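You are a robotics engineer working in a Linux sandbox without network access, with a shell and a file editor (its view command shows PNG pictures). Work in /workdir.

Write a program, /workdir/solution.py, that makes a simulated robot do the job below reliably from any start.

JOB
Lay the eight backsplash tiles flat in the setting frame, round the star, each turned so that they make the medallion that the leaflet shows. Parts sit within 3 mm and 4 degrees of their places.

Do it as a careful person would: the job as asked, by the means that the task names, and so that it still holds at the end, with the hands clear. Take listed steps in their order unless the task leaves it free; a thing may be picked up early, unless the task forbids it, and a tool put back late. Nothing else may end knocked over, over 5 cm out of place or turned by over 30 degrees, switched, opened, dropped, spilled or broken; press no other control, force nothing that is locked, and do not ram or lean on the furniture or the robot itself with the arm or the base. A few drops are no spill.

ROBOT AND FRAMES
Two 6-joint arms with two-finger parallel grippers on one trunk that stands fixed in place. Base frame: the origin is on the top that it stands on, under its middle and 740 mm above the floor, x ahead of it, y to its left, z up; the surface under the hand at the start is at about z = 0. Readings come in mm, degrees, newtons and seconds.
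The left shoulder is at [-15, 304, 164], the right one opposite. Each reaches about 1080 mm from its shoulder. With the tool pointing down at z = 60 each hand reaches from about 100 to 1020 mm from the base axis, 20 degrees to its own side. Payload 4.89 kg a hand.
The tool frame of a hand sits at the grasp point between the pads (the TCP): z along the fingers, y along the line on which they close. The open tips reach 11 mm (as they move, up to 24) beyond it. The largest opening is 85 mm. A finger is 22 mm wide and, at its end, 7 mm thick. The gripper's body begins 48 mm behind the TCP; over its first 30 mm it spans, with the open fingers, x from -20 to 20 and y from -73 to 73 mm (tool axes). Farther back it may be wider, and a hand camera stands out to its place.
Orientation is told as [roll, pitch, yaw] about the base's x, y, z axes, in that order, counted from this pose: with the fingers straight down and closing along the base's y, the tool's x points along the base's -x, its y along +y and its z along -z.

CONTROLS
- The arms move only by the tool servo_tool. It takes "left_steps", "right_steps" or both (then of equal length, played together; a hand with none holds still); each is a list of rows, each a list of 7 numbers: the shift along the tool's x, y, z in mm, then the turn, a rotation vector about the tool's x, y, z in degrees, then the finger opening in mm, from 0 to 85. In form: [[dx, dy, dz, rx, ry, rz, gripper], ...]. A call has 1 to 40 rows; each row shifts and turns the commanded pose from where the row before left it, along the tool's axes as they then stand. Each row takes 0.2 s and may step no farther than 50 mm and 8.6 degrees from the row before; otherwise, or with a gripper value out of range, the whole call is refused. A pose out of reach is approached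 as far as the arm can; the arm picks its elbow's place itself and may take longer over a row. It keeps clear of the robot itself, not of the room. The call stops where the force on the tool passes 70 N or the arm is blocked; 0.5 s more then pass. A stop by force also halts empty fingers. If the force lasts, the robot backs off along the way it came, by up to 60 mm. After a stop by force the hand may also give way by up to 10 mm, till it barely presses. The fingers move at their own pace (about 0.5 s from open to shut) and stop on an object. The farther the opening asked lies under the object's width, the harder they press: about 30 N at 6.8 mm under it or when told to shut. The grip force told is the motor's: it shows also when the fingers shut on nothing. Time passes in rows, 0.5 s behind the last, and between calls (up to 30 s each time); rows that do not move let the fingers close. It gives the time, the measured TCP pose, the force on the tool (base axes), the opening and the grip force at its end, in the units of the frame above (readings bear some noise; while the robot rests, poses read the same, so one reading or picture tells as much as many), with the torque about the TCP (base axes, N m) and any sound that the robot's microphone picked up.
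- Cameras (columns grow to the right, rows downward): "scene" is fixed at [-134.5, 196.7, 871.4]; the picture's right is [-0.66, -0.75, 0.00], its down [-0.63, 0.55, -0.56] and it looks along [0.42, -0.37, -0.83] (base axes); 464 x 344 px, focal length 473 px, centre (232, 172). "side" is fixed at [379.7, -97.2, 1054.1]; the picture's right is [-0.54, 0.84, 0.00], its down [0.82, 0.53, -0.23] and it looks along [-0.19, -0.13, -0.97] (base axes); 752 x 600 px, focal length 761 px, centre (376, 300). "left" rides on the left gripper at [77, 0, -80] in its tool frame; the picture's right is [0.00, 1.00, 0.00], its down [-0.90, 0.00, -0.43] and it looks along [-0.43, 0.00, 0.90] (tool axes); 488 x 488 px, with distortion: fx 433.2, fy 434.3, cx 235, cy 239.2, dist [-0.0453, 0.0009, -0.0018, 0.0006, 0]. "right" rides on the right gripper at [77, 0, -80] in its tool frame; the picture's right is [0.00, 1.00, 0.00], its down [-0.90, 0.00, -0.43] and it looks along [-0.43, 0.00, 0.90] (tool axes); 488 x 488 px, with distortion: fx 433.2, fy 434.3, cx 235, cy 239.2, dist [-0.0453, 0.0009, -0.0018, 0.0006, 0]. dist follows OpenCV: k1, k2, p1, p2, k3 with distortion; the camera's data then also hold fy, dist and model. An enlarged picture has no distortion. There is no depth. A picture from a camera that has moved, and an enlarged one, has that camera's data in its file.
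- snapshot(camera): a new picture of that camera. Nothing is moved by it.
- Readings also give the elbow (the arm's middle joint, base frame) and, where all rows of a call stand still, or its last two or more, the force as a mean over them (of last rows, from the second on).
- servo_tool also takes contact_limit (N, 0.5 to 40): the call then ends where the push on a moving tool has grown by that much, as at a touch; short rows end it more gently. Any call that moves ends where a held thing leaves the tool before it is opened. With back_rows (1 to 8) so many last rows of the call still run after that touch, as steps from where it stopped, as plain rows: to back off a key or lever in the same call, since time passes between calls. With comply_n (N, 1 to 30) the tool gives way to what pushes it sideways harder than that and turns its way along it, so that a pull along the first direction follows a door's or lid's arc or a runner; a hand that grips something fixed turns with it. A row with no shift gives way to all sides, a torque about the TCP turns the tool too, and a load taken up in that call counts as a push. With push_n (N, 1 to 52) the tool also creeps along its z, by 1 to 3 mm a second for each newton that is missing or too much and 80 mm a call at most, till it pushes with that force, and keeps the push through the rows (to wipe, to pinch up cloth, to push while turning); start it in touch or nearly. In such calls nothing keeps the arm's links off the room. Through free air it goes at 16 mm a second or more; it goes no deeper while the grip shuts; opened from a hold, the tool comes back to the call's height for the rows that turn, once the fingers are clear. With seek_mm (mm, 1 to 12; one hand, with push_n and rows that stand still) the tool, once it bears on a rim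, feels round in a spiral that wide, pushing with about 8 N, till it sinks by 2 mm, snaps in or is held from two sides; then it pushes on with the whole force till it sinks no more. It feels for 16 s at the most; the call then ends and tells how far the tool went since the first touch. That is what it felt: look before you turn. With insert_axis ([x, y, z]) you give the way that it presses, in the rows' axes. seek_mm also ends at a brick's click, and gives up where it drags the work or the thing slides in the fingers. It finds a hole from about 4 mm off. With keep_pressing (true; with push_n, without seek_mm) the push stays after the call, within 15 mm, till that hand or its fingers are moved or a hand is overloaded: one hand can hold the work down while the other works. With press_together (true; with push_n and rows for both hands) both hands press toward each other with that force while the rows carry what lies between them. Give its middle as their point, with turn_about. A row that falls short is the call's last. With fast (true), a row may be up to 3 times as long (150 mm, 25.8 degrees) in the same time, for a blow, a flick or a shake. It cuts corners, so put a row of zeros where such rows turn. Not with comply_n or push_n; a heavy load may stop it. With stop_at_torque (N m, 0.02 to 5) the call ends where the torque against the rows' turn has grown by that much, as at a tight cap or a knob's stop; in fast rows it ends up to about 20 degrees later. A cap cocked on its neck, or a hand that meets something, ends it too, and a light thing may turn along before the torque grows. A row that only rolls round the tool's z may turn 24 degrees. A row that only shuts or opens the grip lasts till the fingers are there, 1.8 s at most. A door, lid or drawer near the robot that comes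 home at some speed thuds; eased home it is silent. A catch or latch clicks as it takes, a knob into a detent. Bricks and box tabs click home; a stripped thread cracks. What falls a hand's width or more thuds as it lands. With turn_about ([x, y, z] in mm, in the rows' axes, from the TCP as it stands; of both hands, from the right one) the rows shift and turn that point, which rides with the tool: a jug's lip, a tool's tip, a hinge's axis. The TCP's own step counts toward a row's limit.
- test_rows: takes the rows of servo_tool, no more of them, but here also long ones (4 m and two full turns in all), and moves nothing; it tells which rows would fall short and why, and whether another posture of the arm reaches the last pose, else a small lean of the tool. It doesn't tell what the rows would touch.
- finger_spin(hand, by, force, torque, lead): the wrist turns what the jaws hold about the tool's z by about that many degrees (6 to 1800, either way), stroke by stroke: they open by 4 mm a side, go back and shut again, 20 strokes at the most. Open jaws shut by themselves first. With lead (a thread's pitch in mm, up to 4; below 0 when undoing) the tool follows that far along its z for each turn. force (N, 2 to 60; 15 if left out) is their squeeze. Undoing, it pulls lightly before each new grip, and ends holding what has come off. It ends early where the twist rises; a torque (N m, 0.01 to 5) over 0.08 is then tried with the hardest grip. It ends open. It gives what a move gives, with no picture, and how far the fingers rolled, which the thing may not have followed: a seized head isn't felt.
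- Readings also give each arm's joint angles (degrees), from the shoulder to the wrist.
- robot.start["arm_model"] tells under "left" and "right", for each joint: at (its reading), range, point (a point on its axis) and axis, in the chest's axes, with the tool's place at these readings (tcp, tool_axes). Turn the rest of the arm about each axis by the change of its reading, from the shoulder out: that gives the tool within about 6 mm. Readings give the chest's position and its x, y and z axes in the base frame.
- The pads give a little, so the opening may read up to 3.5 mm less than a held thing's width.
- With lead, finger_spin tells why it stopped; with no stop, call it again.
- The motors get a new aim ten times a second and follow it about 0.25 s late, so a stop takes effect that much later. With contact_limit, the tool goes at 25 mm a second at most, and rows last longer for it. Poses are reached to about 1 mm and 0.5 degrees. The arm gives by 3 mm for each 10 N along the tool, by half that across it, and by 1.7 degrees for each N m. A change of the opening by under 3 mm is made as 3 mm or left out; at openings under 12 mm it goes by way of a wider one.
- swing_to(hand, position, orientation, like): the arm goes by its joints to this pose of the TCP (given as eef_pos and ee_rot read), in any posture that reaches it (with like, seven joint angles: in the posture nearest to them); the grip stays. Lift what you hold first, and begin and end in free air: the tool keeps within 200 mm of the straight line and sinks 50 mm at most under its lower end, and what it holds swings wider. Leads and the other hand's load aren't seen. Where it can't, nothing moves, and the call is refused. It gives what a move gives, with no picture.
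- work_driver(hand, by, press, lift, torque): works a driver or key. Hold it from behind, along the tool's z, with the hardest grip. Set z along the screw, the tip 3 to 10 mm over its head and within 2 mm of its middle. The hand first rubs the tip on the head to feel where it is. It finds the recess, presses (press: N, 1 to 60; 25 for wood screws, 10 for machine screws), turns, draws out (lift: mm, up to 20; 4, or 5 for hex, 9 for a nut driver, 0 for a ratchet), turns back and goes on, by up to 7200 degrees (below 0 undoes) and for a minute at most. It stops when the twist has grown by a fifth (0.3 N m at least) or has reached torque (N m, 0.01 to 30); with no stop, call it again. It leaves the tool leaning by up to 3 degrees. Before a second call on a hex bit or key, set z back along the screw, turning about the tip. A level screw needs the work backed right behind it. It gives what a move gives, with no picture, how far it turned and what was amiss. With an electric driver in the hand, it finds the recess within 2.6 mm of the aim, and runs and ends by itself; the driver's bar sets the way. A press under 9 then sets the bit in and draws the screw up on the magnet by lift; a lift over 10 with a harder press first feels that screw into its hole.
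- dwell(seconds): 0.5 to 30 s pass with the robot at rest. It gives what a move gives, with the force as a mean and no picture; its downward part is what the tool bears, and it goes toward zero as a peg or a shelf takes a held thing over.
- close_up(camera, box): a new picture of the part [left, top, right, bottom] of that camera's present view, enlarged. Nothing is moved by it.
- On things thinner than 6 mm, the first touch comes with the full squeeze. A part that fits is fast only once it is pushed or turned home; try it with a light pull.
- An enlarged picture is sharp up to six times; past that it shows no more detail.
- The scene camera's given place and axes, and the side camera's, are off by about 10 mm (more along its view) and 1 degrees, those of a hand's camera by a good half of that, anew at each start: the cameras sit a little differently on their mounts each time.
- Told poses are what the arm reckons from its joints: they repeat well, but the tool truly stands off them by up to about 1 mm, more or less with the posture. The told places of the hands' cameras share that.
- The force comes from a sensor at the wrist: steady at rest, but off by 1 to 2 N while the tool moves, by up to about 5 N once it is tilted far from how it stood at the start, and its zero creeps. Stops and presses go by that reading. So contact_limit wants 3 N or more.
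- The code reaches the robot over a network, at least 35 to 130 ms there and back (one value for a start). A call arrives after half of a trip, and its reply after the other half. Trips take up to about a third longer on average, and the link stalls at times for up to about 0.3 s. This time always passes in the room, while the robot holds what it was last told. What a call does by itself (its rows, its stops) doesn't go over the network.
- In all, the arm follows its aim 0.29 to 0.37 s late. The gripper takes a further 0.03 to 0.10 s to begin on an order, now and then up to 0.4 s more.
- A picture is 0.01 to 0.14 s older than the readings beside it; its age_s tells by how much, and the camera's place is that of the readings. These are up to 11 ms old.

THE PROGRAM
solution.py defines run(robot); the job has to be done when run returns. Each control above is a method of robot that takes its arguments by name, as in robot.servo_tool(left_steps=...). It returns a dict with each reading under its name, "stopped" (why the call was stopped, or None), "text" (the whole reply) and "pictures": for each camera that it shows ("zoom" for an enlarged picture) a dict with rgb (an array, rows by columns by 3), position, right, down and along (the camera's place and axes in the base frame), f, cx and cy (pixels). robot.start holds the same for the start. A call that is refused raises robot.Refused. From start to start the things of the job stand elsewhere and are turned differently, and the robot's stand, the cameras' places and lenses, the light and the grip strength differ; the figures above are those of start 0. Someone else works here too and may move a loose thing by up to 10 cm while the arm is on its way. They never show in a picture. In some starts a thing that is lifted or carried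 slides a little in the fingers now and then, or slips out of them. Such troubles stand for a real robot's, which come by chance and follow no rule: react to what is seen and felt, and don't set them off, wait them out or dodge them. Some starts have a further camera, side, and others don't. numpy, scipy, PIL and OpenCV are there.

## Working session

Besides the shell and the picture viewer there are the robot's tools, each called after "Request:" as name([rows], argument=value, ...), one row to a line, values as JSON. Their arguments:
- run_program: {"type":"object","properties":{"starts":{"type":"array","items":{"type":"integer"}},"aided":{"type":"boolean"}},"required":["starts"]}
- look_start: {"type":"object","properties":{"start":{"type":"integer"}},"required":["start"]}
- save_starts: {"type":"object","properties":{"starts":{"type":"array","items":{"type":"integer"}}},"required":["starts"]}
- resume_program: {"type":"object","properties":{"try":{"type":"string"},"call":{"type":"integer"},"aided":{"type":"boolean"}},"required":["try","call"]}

Start 0 reads:
time_s: 0.0
left_eef_pos: [474.7, -9.2, 271.8]
left_ee_rot: [0.0, 0.0, 0.0]
left_wrist_force: [0.0, 0.0, 0.0]
left_moment: [0.0, 0.0, 0.0]
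left_gripper_width: 85.2
left_gripper_force: 0.0
left_joint angles: [33.0, 12.9, 0.0, 86.6, 99.6, 90.0, 33.0]
left_elbow: [135.9, 362.0, 578.2]
right_eef_pos: [298.7, -773.3, 297.4]
right_ee_rot: [-0.1, 0.0, 0.0]
right_wrist_force: [0.0, 0.0, 0.0]
right_moment: [0.0, 0.0, 0.0]
right_gripper_width: 85.2
right_gripper_force: 0.1
right_joint angles: [-74.2, -11.6, 0.0, 107.6, 96.1, 90.0, -74.2]
right_elbow: [42.9, -336.1, 580.1]
chest position: [-0.1, -0.1, 164.0]
chest axes: [[1.0, -0.0002, 0.0], [0.0002, 1.0, 0.0], [0.0, 0.0, 1.0]]
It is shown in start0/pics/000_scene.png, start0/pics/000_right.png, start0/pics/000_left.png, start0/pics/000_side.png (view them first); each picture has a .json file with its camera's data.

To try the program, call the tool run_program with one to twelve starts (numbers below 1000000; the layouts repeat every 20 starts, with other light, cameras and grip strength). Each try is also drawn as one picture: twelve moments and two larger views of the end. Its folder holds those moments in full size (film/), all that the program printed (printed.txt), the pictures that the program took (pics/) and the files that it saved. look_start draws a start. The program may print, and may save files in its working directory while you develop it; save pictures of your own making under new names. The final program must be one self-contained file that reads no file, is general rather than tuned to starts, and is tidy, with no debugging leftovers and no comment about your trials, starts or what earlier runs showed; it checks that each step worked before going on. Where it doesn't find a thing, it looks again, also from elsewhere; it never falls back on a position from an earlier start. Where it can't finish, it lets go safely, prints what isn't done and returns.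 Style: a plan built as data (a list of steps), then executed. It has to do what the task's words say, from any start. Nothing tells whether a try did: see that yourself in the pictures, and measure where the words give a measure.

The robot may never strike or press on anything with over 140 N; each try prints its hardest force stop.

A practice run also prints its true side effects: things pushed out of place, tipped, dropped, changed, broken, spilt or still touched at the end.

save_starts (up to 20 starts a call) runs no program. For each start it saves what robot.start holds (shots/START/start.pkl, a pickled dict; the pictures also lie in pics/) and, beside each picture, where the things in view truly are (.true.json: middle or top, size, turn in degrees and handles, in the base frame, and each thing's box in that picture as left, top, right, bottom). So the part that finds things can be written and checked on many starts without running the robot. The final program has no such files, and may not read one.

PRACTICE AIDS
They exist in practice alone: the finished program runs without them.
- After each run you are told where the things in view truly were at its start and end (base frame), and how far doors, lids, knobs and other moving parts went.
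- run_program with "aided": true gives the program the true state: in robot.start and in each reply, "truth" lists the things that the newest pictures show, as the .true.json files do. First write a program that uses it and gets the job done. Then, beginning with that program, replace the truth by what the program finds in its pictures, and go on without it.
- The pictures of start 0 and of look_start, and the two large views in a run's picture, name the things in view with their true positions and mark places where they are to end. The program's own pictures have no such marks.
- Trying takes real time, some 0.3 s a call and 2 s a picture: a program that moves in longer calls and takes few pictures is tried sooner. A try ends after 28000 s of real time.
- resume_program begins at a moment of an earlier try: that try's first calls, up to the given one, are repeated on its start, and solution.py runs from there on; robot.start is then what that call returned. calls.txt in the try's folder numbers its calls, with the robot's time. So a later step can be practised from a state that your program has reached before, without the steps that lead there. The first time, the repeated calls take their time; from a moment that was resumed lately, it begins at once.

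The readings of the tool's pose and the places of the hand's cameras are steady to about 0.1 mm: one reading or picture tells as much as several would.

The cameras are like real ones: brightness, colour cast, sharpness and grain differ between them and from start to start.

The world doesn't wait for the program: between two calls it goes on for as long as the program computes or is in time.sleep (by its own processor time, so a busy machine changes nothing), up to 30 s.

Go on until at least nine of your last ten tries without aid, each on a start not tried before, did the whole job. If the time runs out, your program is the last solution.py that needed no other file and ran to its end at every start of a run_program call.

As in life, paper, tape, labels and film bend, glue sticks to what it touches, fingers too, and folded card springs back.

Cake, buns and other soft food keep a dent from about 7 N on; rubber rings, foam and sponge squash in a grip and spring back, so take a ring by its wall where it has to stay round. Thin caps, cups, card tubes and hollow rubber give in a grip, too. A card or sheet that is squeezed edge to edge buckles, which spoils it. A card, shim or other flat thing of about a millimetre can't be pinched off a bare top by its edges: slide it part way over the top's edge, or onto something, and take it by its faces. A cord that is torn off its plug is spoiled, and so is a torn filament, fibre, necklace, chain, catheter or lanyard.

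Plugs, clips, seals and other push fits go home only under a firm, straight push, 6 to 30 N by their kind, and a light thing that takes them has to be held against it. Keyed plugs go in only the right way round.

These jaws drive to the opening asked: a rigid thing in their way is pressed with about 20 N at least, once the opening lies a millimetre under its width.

```bash
cd /workdir; ls -laR . | head -60; for f in start0/pics/*.json; do echo $f; cat $f; echo; done
```

```text
.:
total 16
drwxr-xr-x  4 agent agent 4096 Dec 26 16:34 .
drwxr-xr-x 22 root  root  4096 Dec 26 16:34 ..
drwxr-xr-x  2 agent agent 4096 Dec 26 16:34 pics
drwxr-xr-x  3 agent agent 4096 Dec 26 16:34 start0

./pics:
total 8
drwxr-xr-x 2 agent agent 4096 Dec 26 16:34 .
drwxr-xr-x 4 agent agent 4096 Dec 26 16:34 ..

./start0:
total 12
drwxr-xr-x 3 agent agent 4096 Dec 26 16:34 .
drwxr-xr-x 4 agent agent 4096 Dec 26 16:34 ..
drwxr-xr-x 2 agent agent 4096 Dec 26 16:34 pics

./start0/pics:
total 1536
drwxr-xr-x 2 agent agent   4096 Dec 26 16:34 .
drwxr-xr-x 3 agent agent   4096 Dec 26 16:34 ..
-rw-r--r-- 1 agent agent    273 Jan  1  1970 000_left.json
-rw-r--r-- 1 agent agent 350213 Jan  1  1970 000_left.png
-rw-r--r-- 1 agent agent    270 Jan  1  1970 000_right.json
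-rw-r--r-- 1 agent agent 267947 Jan  1  1970 000_right.png
-rw-r--r-- 1 agent agent    196 Jan  1  1970 000_scene.json
-rw-r--r-- 1 agent agent 281062 Jan  1  1970 000_scene.png
-rw-r--r-- 1 agent agent    195 Jan  1  1970 000_side.json
-rw-r--r-- 1 agent agent 641109 Jan  1  1970 000_side.png
start0/pics/000_left.json
{"position": [397.8, -10.3, 351.5], "right": [0.0005, 1.0, -0.0006], "down": [0.9035, -0.0002, 0.4285], "along": [0.4285, -0.0008, -0.9035], "f": 433.2, "cx": 235.0, "cy": 239.2, "fy": 434.3, "dist": [-0.0453, 0.0009, -0.0018, 0.0006, 0], "model": "radial", "age_s": 0.031}
start0/pics/000_right.json
{"position": [222.0, -773.5, 376.7], "right": [0.0001, 1.0, -0.0019], "down": [0.9037, 0.0008, 0.428], "along": [0.428, -0.0018, -0.9037], "f": 433.2, "cx": 235.0, "cy": 239.2, "fy": 434.3, "dist": [-0.0453, 0.0009, -0.0018, 0.0006, 0], "model": "radial", "age_s": 0.02}
start0/pics/000_scene.json
{"position": [-134.5, 196.7, 871.4], "right": [-0.6582, -0.7529, 0.0], "down": [-0.6253, 0.5466, -0.557], "along": [0.4194, -0.3666, -0.8305], "f": 472.6, "cx": 232.0, "cy": 172.0, "age_s": 0.047}
start0/pics/000_side.json
{"position": [379.7, -97.2, 1054.1], "right": [-0.5408, 0.8412, 0.0], "down": [0.8183, 0.526, -0.2317], "along": [-0.1949, -0.1253, -0.9728], "f": 761.3, "cx": 376.0, "cy": 300.0, "age_s": 0.047}
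```

View /workdir/start0/pics/000_scene.png

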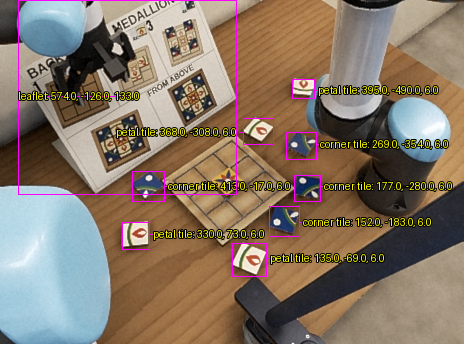

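View /workdir/start0/pics/000_side.png

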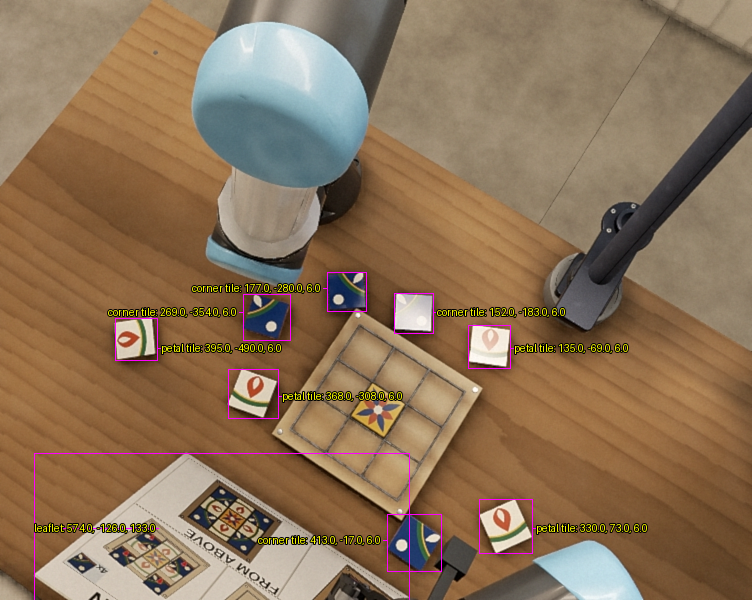

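View /workdir/start0/pics/000_left.png

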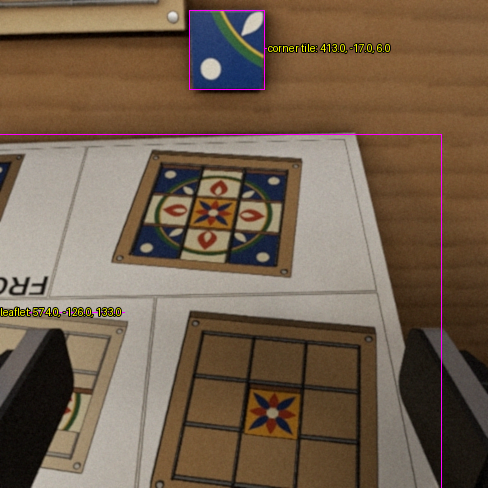

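View /workdir/start0/pics/000_right.png

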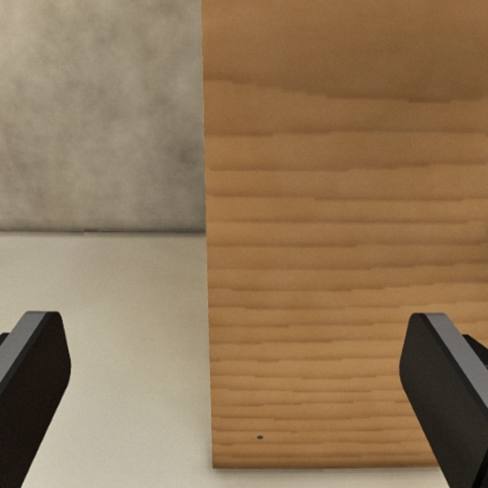

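Request:
save_starts(starts=[0,1,2,3,4,5,6,7,8,9,10,11,12,13,14,15,16,17,18,19])

```text
shots/0: start.pkl, pics/000_scene.true.json, pics/000_right.true.json, pics/000_left.true.json, pics/000_side.true.json
shots/1: start.pkl, pics/000_scene.true.json, pics/000_right.true.json, pics/000_left.true.json, pics/000_side.true.json
shots/2: start.pkl, pics/000_scene.true.json, pics/000_right.true.json, pics/000_left.true.json, pics/000_side.true.json
shots/3: start.pkl, pics/000_scene.true.json, pics/000_right.true.json, pics/000_left.true.json, pics/000_side.true.json
shots/4: start.pkl, pics/000_scene.true.json, pics/000_right.true.json, pics/000_left.true.json, pics/000_side.true.json
shots/5: start.pkl, pics/000_scene.true.json, pics/000_right.true.json, pics/000_left.true.json, pics/000_side.true.json
shots/6: start.pkl, pics/000_scene.true.json, pics/000_right.true.json, pics/000_left.true.json, pics/000_side.true.json
shots/7: start.pkl, pics/000_scene.true.json, pics/000_right.true.json, pics/000_left.true.json, pics/000_side.true.json
shots/8: start.pkl, pics/000_scene.true.json, pics/000_right.true.json, pics/000_left.true.json, pics/000_side.true.json
shots/9: start.pkl, pics/000_scene.true.json, pics/000_right.true.json, pics/000_left.true.json, pics/000_side.true.json
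shots/10: start.pkl, pics/000_scene.true.json, pics/000_right.true.json, pics/000_left.true.json, pics/000_side.true.json
shots/11: start.pkl, pics/000_scene.true.json, pics/000_right.true.json, pics/000_left.true.json, pics/000_side.true.json
shots/12: start.pkl, pics/000_scene.true.json, pics/000_right.true.json, pics/000_left.true.json, pics/000_side.true.json
shots/13: start.pkl, pics/000_scene.true.json, pics/000_right.true.json, pics/000_left.true.json, pics/000_side.true.json
shots/14: start.pkl, pics/000_scene.true.json, pics/000_right.true.json, pics/000_left.true.json, pics/000_side.true.json
shots/15: start.pkl, pics/000_scene.true.json, pics/000_right.true.json, pics/000_left.true.json, pics/000_side.true.json
shots/16: start.pkl, pics/000_scene.true.json, pics/000_right.true.json, pics/000_left.true.json, pics/000_side.true.json
shots/17: start.pkl, pics/000_scene.true.json, pics/000_right.true.json, pics/000_left.true.json, pics/000_side.true.json
shots/18: start.pkl, pics/000_scene.true.json, pics/000_right.true.json, pics/000_left.true.json, pics/000_side.true.json
shots/19: start.pkl, pics/000_scene.true.json, pics/000_right.true.json, pics/000_left.true.json, pics/000_side.true.json
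```

```bash
cd /workdir; ls -R shots | head -40; nproc; free -g; python3 -c "import cv2,scipy,numpy;print(cv2.__version__,scipy.__version__,numpy.__version__)"
```

```text
shots:
0
1
10
11
12
13
14
15
16
17
18
19
2
3
4
5
6
7
8
9

shots/0:
pics
start.pkl

shots/0/pics:
000_left.json
000_left.png
000_left.true.json
000_right.json
000_right.png
000_right.true.json
000_scene.json
000_scene.png
000_scene.true.json
000_side.json
000_side.png
000_side.true.json

2
               total        used        free      shared  buff/cache   available
Mem:               3           0           3           0           0           3
Swap:              0           0           0
4.12.0 1.16.1 2.3.5
```

```bash
cd /workdir; cat shots/0/pics/000_scene.true.json; echo; python3 -c "
import pickle,pprint
d=pickle.load(open('shots/0/start.pkl','rb'))
for k,v in d.items():
    if k=='pictures':
        for c,p in v.items(): print(c,{a:(b.shape if hasattr(b,'shape') else b) for a,b in p.items()})
    else: print(k,':',v)
"
```

```text
{"time_s": 0.0, "things": [{"name": "petal tile", "centre": [135.0, -69.0, 6.0], "size": [52.0, 52.0, 12.0], "yaw": -65.0, "tilt": 0, "foot_top_z": [0.0, 12.0], "box": [232, 243, 266, 276]}, {"name": "petal tile", "centre": [395.0, -490.0, 6.0], "size": [52.0, 52.0, 12.0], "yaw": 42.0, "tilt": 0, "foot_top_z": [0.0, 12.0], "box": [292, 79, 314, 98]}, {"name": "petal tile", "centre": [330.0, 73.0, 6.0], "size": [52.0, 52.0, 12.0], "yaw": -34.0, "tilt": 0, "foot_top_z": [0.0, 12.0], "box": [122, 222, 149, 249]}, {"name": "petal tile", "centre": [368.0, -308.0, 6.0], "size": [52.0, 52.0, 12.0], "yaw": -76.0, "tilt": 0, "foot_top_z": [0.0, 12.0], "box": [243, 118, 273, 144]}, {"name": "corner tile", "centre": [177.0, -280.0, 6.0], "size": [52.0, 52.0, 12.0], "yaw": -143.0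, "tilt": 0, "foot_top_z": [0.0, 12.0], "box": [294, 175, 320, 201]}, {"name": "corner tile", "centre": [413.0, -17.0, 6.0], "size": [52.0, 52.0, 12.0], "yaw": 180.0, "tilt": 0, "foot_top_z": [0.0, 12.0], "box": [132, 171, 164, 201]}, {"name": "corner tile", "centre": [152.0, -183.0, 6.0], "size": [52.0, 52.0, 12.0], "yaw": -60.0, "tilt": 0, "foot_top_z": [0.0, 12.0], "box": [269, 206, 299, 236]}, {"name": "corner tile", "centre": [269.0, -354.0, 6.0], "size": [52.0, 52.0, 12.0], "yaw": -73.0, "tilt": 0, "foot_top_z": [0.0, 12.0], "box": [286, 132, 316, 159]}, {"name": "leaflet", "centre": [574.0, -126.0, 133.0], "size": [420.0, 193.0, 265.0], "yaw": -89.0, "tilt": 0, "foot_top_z": [0.0, 265.0], "box": [18, 0, 236, 194]}]}
stopped : None
text : time_s: 0.0
left_eef_pos: [474.7, -9.2, 271.8]
left_ee_rot: [0.0, 0.0, 0.0]
left_wrist_force: [0.0, 0.0, 0.0]
left_moment: [0.0, 0.0, 0.0]
left_gripper_width: 85.2
left_gripper_force: 0.0
left_joint angles: [33.0, 12.9, 0.0, 86.6, 99.6, 90.0, 33.0]
left_elbow: [135.9, 362.0, 578.2]
right_eef_pos: [298.7, -773.3, 297.4]
right_ee_rot: [-0.1, 0.0, 0.0]
right_wrist_force: [0.0, 0.0, 0.0]
right_moment: [0.0, 0.0, 0.0]
right_gripper_width: 85.2
right_gripper_force: 0.1
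right_joint angles: [-74.2, -11.6, 0.0, 107.6, 96.1, 90.0, -74.2]
right_elbow: [42.9, -336.1, 580.1]
chest position: [-0.1, -0.1, 164.0]
chest axes: [[1.0, -0.0002, 0.0], [0.0002, 1.0, 0.0], [0.0, 0.0, 1.0]]
time_s : 0.0
left_eef_pos : [474.7, -9.2, 271.8]
left_ee_rot : [0.0, 0.0, 0.0]
left_wrist_force : [0.0, 0.0, 0.0]
left_moment : [0.0, 0.0, 0.0]
left_gripper_width : 85.2
left_gripper_force : 0.0
left_joint angles : [33.0, 12.9, 0.0, 86.6, 99.6, 90.0, 33.0]
left_elbow : [135.9, 362.0, 578.2]
right_eef_pos : [298.7, -773.3, 297.4]
right_ee_rot : [-0.1, 0.0, 0.0]
right_wrist_force : [0.0, 0.0, 0.0]
right_moment : [0.0, 0.0, 0.0]
right_gripper_width : 85.2
right_gripper_force : 0.1
right_joint angles : [-74.2, -11.6, 0.0, 107.6, 96.1, 90.0, -74.2]
right_elbow : [42.9, -336.1, 580.1]
chest position : [-0.1, -0.1, 164.0]
chest axes : [[1.0, -0.0002, 0.0], [0.0002, 1.0, 0.0], [0.0, 0.0, 1.0]]
scene {'position': (3,), 'right': (3,), 'down': (3,), 'along': (3,), 'f': 472.6, 'cx': 232.0, 'cy': 172.0, 'age_s': 0.047, 'rgb': (344, 464, 3)}
right {'position': (3,), 'right': (3,), 'down': (3,), 'along': (3,), 'f': 433.2, 'cx': 235.0, 'cy': 239.2, 'fy': 434.3, 'dist': (5,), 'model': 'radial', 'age_s': 0.02, 'rgb': (488, 488, 3)}
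left {'position': (3,), 'right': (3,), 'down': (3,), 'along': (3,), 'f': 433.2, 'cx': 235.0, 'cy': 239.2, 'fy': 434.3, 'dist': (5,), 'model': 'radial', 'age_s': 0.031, 'rgb': (488, 488, 3)}
side {'position': (3,), 'right': (3,), 'down': (3,), 'along': (3,), 'f': 761.3, 'cx': 376.0, 'cy': 300.0, 'age_s': 0.047, 'rgb': (600, 752, 3)}
arm_model : {'left': {'at': [33.02, 12.89, 0.0, 86.62, 99.56, 89.99, 33.0], 'range': [[-170.0, 170.0], [-95.0, 112.0], [0.0, 0.0], [2.0, 164.0], [-66.0, 273.0], [-170.0, 170.0], [-175.0, 175.0]], 'point': [[60.0, 420.0, 0.0], [-15.2, 304.3, 0.0], [-15.2, 304.3, 0.0], [135.7, 362.5, 414.3], [459.8, 151.8, 349.6], [390.6, 45.3, 349.6], [474.5, -9.3, 249.6]], 'axis': [[0.0, 0.0, -1.0], [0.545, 0.8384, 0.0], [0.0, 0.0, 0.0], [0.545, 0.8384, 0.0], [-0.545, -0.8384, 0.0], [0.8384, -0.545, 0.0008], [-0.0006, 0.0005, 1.0]], 'slides': [False, False, False, False, False, False, False], 'tcp': [474.6, -9.3, 107.6], 'tool_axes': [[-1.0, 0.0004, -0.0006], [0.0004, 1.0, -0.0005], [0.0006, -0.0005, -1.0]]}, 'right': {'at': [-74.21, -11.56, 0.0, 107.59, 96.11, 90.03, -74.21], 'range': [[-170.0, 170.0], [-95.0, 112.0], [0.0, 0.0], [2.0, 164.0], [-66.0, 273.0], [-170.0, 170.0], [-175.0, 175.0]], 'point': [[60.0, -420.0, 0.0], [192.8, -382.5, 0.0], [192.8, -382.5, 0.0], [43.6, -336.1, 416.4], [149.6, -711.2, 375.3], [271.8, -676.7, 375.3], [299.0, -773.1, 275.4]], 'axis': [[0.0, 0.0, 1.0], [0.9623, 0.272, 0.0], [0.0, 0.0, 0.0], [0.9623, 0.272, 0.0], [-0.9623, -0.272, 0.0], [-0.272, 0.9623, -0.0015], [-0.0001, -0.0016, -1.0]], 'slides': [False, False, False, False, False, False, False], 'tcp': [299.0, -773.3, 133.4], 'tool_axes': [[-1.0, 0.0002, 0.0001], [0.0002, 1.0, -0.0016], [-0.0001, -0.0016, -1.0]]}}
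```

```bash
cd /workdir; python3 -c "
import cv2,numpy as np
ims=[]
for s in range(20):
    im=cv2.imread(f'shots/{s}/pics/000_scene.png'); cv2.putText(im,str(s),(5,25),0,0.9,(0,255,0),2); ims.append(im)
print([i.shape for i in ims])
ims=[cv2.resize(i,(464,344)) for i in ims]
cv2.imwrite('pics/scenesA.png',np.vstack([np.hstack(ims[r*4:r*4+4]) for r in range(3)]))
cv2.imwrite('pics/scenesB.png',np.vstack([np.hstack(ims[r*4:r*4+4]) for r in range(3,5)]))
"
```

```text
[(344, 464, 3), (344, 464, 3), (344, 464, 3), (344, 464, 3), (344, 464, 3), (344, 464, 3), (344, 464, 3), (344, 464, 3), (344, 464, 3), (344, 464, 3), (344, 464, 3), (344, 464, 3), (344, 464, 3), (344, 464, 3), (344, 464, 3), (344, 464, 3), (344, 464, 3), (344, 464, 3), (344, 464, 3), (344, 464, 3)]
```

View /workdir/pics/scenesA.png

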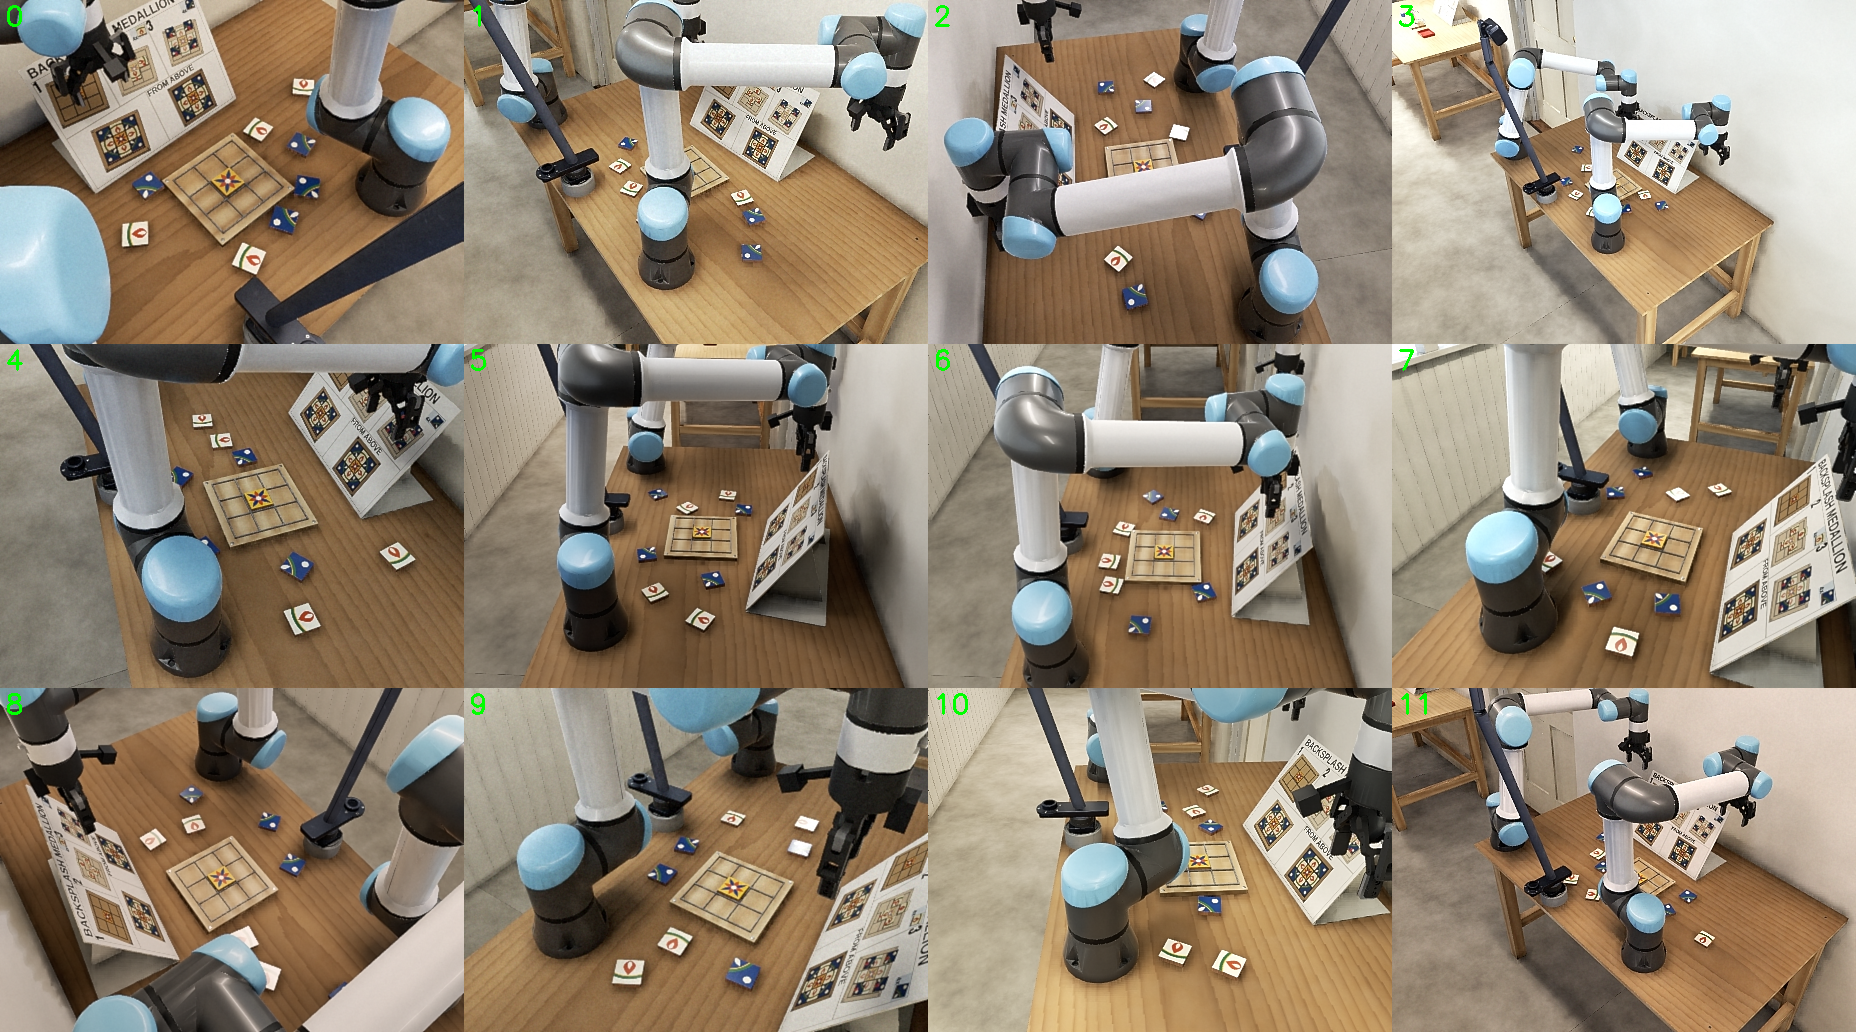

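View /workdir/pics/scenesB.png

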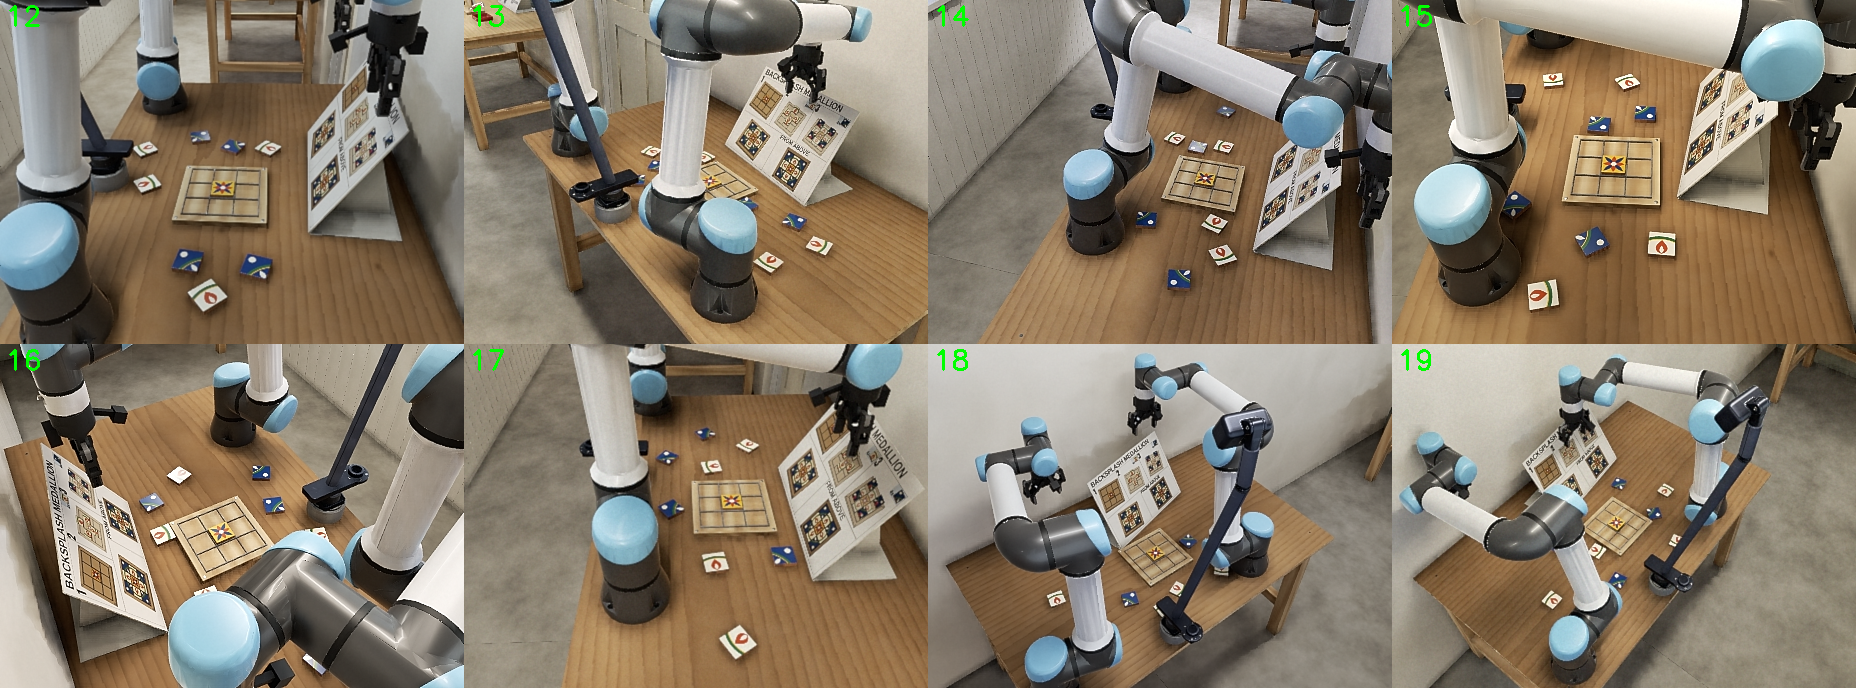

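```bash
cd /workdir; python3 -c "
import pickle,json,numpy as np
for s in range(20):
    d=pickle.load(open(f'shots/{s}/start.pkl','rb'))
    T={}
    for c in d['pictures']:
        for t in json.load(open(f'shots/{s}/pics/000_{c}.true.json'))['things']:
            T[(t['name'],tuple(t['centre']))]=t
    print(s,list(d['pictures']),d['left_eef_pos'],d['left_ee_rot'],d['right_eef_pos'],d['right_ee_rot'],d['chest position'], d['pictures']['scene']['position'])
    print('   ',' '.join(f\"{k[0][0]}({k[1][0]:.0f},{k[1][1]:.0f},{k[1][2]:.0f};{t['yaw']:.0f})\" for k,t in T.items()), set(tuple(t['size']) for t in T.values()))
"
```

```text
0 ['scene', 'right', 'left', 'side'] [474.7, -9.2, 271.8] [0.0, 0.0, 0.0] [298.7, -773.3, 297.4] [-0.1, 0.0, 0.0] [-0.1, -0.1, 164.0] [-134.5  196.7  871.4]
    p(135,-69,6;-65) p(395,-490,6;42) p(330,73,6;-34) p(368,-308,6;-76) c(177,-280,6;-143) c(413,-17,6;180) c(152,-183,6;-60) c(269,-354,6;-73) l(574,-126,133;-89) {(420.0, 193.0, 265.0), (52.0, 52.0, 12.0)}
1 ['scene', 'right', 'left', 'side'] [385.2, -49.9, 329.8] [0.0, 0.0, 0.0] [512.3, -615.8, 352.9] [0.0, -0.1, 0.0] [0.1, 0.1, 164.0] [ -321.6 -1112.6  1005.9]
    p(125,-112,6;120) p(101,-256,6;103) p(147,4,6;-74) p(378,-341,6;167) c(267,-519,6;54) c(227,96,6;32) c(324,68,6;103) c(357,-421,6;76) l(588,-125,133;-83) {(420.0, 193.0, 265.0), (52.0, 52.0, 12.0)}
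2 ['scene', 'right', 'left', 'side'] [608.8, 234.6, 262.1] [0.1, 0.0, 0.0] [504.1, -246.6, 331.2] [0.0, 0.0, 0.0] [0.1, -0.0, 164.1] [ 391.8  769.  1107.8]
    p(163,-177,6;154) p(385,-242,6;123) p(402,217,6;130) p(202,-424,6;-143) c(257,-307,6;-7) c(165,104,6;-41) c(374,325,6;-83) c(368,-415,6;176) l(589,-104,133;-93) {(420.0, 193.0, 265.0), (52.0, 52.0, 12.0)}
3 ['scene', 'right', 'left', 'side'] [472.0, -49.7, 248.1] [0.0, 0.0, 0.0] [547.7, -544.8, 310.6] [0.0, -0.1, 0.0] [-0.1, -0.0, 164.0] [ -781.1 -1588.4  1560.6]
    p(277,56,6;50) p(378,-294,6;-22) p(114,-84,6;108) p(109,-236,6;31) c(243,-311,6;154) c(332,223,6;-151) c(132,32,6;-14) c(394,-401,6;-21) l(581,-158,133;-85) {(420.0, 193.0, 265.0), (52.0, 52.0, 12.0)}
4 ['scene', 'right', 'left', 'side'] [512.4, 230.1, 274.7] [0.0, 0.0, 0.0] [513.9, -225.3, 246.5] [0.0, -0.1, 0.0] [0.1, -0.0, 163.9] [  11.4 -784.5  774.2]
    p(259,190,6;168) p(267,-455,6;91) p(282,92,6;81) p(518,-385,6;-169) c(136,-238,6;-70) c(143,-4,6;-139) c(320,13,6;-89) c(308,-341,6;-145) l(598,-55,133;-90) {(420.0, 193.0, 265.0), (52.0, 52.0, 12.0)}
5 ['scene', 'right', 'left', 'side'] [659.4, 397.7, 305.7] [0.0, 0.0, 0.0] [546.6, -125.9, 310.0] [0.1, 0.0, -0.1] [0.2, 0.0, 164.2] [  329.2 -1209.5   835.4]
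    p(240,107,6;136) p(185,-303,6;-144) p(373,196,6;170) p(305,-391,6;60) c(331,-244,6;-72) c(425,108,6;-97) c(132,193,6;-54) c(142,-145,6;104) l(551,-167,133;-102) {(420.0, 193.0, 265.0), (52.0, 52.0, 12.0)}
6 ['scene', 'right', 'left', 'side'] [655.2, 396.3, 291.1] [0.0, 0.0, 0.0] [541.7, -145.9, 285.9] [0.1, 0.0, -0.1] [-0.0, -0.0, 164.1] [  335.  -1019.5   961.8]
    p(167,65,6;161) p(157,-168,6;-101) p(416,132,6;-28) p(140,-78,6;-98) c(405,-184,6;-71) c(304,142,6;74) c(248,232,6;-136) c(244,-298,6;-93) l(591,-60,133;-96) {(420.0, 193.0, 265.0), (52.0, 52.0, 12.0)}
7 ['scene', 'right', 'left', 'side'] [458.0, 323.5, 272.2] [-0.2, 0.1, 0.0] [570.9, -184.7, 316.5] [0.0, 0.0, -0.1] [-0.0, -0.0, 163.8] [ 411.2 -801.4  623.5]
    p(244,147,6;143) p(27,-255,6;159) p(359,220,6;-132) p(273,-396,6;4) c(176,-301,6;-47) c(65,87,6;116) c(103,233,6;137) c(328,-275,6;-163) l(528,-183,133;-88) {(420.0, 193.0, 265.0), (52.0, 52.0, 12.0)}
8 ['scene', 'right', 'left', 'side'] [645.6, 316.4, 261.9] [0.0, 0.0, 0.0] [541.2, -147.5, 342.0] [0.0, 0.0, 0.0] [-0.1, 0.0, 164.0] [603.  441.9 953.1]
    p(349,214,6;124) p(376,-266,6;96) p(341,114,6;81) p(256,-251,6;168) c(73,-139,6;-53) c(237,350,6;92) c(111,12,6;-67) c(201,-351,6;105) l(564,-148,133;-96) {(420.0, 193.0, 265.0), (52.0, 52.0, 12.0)}
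9 ['scene', 'right', 'left', 'side'] [525.9, 194.7, 290.4] [0.0, 0.0, -0.1] [524.8, -340.1, 341.6] [0.0, 0.1, 0.1] [0.0, 0.2, 164.0] [ 578.1 -773.5  698. ]
    p(154,107,6;2) p(262,-334,6;4) p(336,194,6;-86) p(230,-442,6;-150) c(123,-185,6;-89) c(360,83,6;7) c(111,-63,6;105) c(412,-327,6;-173) l(602,-200,133;-87) {(420.0, 193.0, 265.0), (52.0, 52.0, 12.0)}
10 ['scene', 'right', 'left', 'side'] [629.6, 300.4, 248.9] [-0.1, -0.1, 0.1] [408.9, -614.2, 347.4] [0.0, 0.0, 0.0] [0.1, -0.0, 163.8] [  124.2 -1057.    693.9]
    p(323,128,6;27) p(209,-433,6;153) p(386,261,6;-145) p(311,-471,6;58) c(94,-279,6;157) c(214,162,6;9) c(358,37,6;129) c(300,-297,6;-99) {(52.0, 52.0, 12.0)}
11 ['scene', 'right', 'left', 'side'] [545.4, 132.5, 322.5] [0.0, 0.0, 0.0] [543.5, -365.3, 308.0] [0.0, -0.1, -0.1] [0.1, 0.1, 163.9] [ -680.8 -1118.6  1243. ]
    p(107,34,6;131) p(261,-515,6;-82) p(287,84,6;-173) p(116,-93,6;-143) c(377,-336,6;-87) c(250,8,6;-84) c(381,157,6;-75) c(263,-333,6;-110) l(572,-87,133;-92) {(420.0, 193.0, 265.0), (52.0, 52.0, 12.0)}
12 ['scene', 'right', 'left', 'side'] [592.7, 385.6, 247.6] [0.0, 0.0, 0.0] [584.7, -145.8, 311.0] [0.0, 0.0, 0.0] [0.0, 0.1, 163.9] [ 389.9 -846.1  655. ]
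    p(61,134,6;130) p(104,-21,6;-54) p(400,154,6;54) p(293,-347,6;41) c(245,-265,6;-8) c(303,158,6;64) c(205,207,6;-74) c(380,-273,6;-15) l(597,34,133;-94) {(420.0, 193.0, 265.0), (52.0, 52.0, 12.0)}
13 ['scene', 'right', 'left', 'side'] [491.8, 269.7, 348.7] [0.0, 0.0, -0.1] [544.5, -136.6, 276.2] [0.0, 0.0, -0.1] [-0.2, 0.0, 164.1] [ -433.2 -1007.7   796. ]
    p(258,231,6;23) p(213,-400,6;101) p(385,100,6;-81) p(360,-427,6;-159) c(322,-186,6;90) c(227,139,6;-49) c(128,102,6;57) c(382,-319,6;-158) l(578,-79,133;-96) {(420.0, 193.0, 265.0), (52.0, 52.0, 12.0)}
14 ['scene', 'right', 'left', 'side'] [560.5, 24.0, 268.7] [0.0, 0.0, 0.0] [652.0, -460.7, 287.3] [0.0, -0.1, -0.1] [-0.0, 0.0, 164.0] [  454.1 -1191.3   903.3]
    p(317,43,6;81) p(393,-411,6;-142) p(154,46,6;73) p(354,-309,6;162) c(175,-342,6;-169) c(289,259,6;-21) c(237,18,6;86) c(307,-511,6;102) l(567,-165,133;-92) {(420.0, 193.0, 265.0), (52.0, 52.0, 12.0)}
15 ['scene', 'right', 'left', 'side'] [545.4, 130.8, 286.6] [0.0, 0.0, 0.0] [604.9, -338.2, 284.5] [0.0, 0.0, 0.0] [0.0, 0.0, 164.0] [ 357.2 -886.5  771.3]
    p(309,182,6;32) p(403,-348,6;-3) p(105,179,6;-167) p(188,-470,6;-75) c(265,-349,6;-147) c(362,50,6;178) c(248,1,6;177) c(91,-263,6;-36) l(568,-33,133;-100) {(420.0, 193.0, 265.0), (52.0, 52.0, 12.0)}
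16 ['scene', 'right', 'left', 'side'] [541.0, 436.3, 287.6] [0.0, 0.0, 0.0] [549.6, -115.3, 313.3] [0.1, -0.1, -0.1] [0.1, -0.0, 164.0] [598.5 574.3 883. ]
    p(78,71,6;-110) p(427,-129,6;90) p(408,99,6;-6) p(300,-312,6;-69) c(81,-206,6;-32) c(118,-78,6;160) c(265,341,6;17) c(411,-250,6;97) l(592,-91,133;-97) {(420.0, 193.0, 265.0), (52.0, 52.0, 12.0)}
17 ['scene', 'right', 'left', 'side'] [558.9, 302.9, 275.3] [0.1, 0.0, -0.2] [515.3, -221.6, 255.7] [0.0, 0.0, -0.1] [0.1, -0.1, 163.7] [ 171.1 -963.6  748.4]
    p(253,25,6;100) p(237,-344,6;8) p(375,134,6;134) p(267,-547,6;122) c(134,-154,6;35) c(121,80,6;-36) c(244,212,6;31) c(400,-329,6;-88) l(549,-190,133;-90) {(420.0, 193.0, 265.0), (52.0, 52.0, 12.0)}
18 ['scene', 'right', 'left', 'side'] [544.4, 137.3, 297.7] [0.0, -0.1, 0.0] [623.9, -343.9, 333.0] [0.0, 0.0, 0.0] [-0.1, 0.0, 164.0] [-605.4  595.5 1400.1]
    p(89,-25,6;-93) p(118,-121,6;111) p(350,250,6;-103) p(92,-306,6;44) c(276,-302,6;6) c(410,61,6;64) c(193,44,6;159) c(298,-526,6;-130) l(553,-240,133;-74) {(420.0, 193.0, 265.0), (52.0, 52.0, 12.0)}
19 ['scene', 'right', 'left', 'side'] [671.0, 312.6, 266.3] [0.0, 0.0, 0.0] [537.6, -159.6, 296.9] [0.1, 0.0, 0.0] [-0.1, 0.1, 163.9] [-401.3  767.4 1539.7]
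    p(277,42,6;97) p(245,-374,6;-179) p(270,300,6;-88) p(58,-186,6;13) c(211,-243,6;51) c(403,119,6;7) c(135,92,6;-171) c(424,-281,6;-167) l(596,-175,133;-83) {(420.0, 193.0, 265.0), (52.0, 52.0, 12.0)}
```

```bash
cd /workdir; python3 -c "
import cv2,numpy as np
for cam,sz in (('side',(470,375)),('left',(380,380)),('right',(380,380))):
    ims=[]
    for s in range(20):
        im=cv2.resize(cv2.imread(f'shots/{s}/pics/000_{cam}.png'),sz,interpolation=cv2.INTER_AREA); cv2.putText(im,str(s),(5,25),0,0.9,(0,255,0),2); ims.append(im)
    n=4 if cam=='side' else 5
    cv2.imwrite(f'pics/{cam}s.png',np.vstack([np.hstack(ims[r*n:r*n+n]) for r in range(20//n)]))
"
```

```text
(no output)
```

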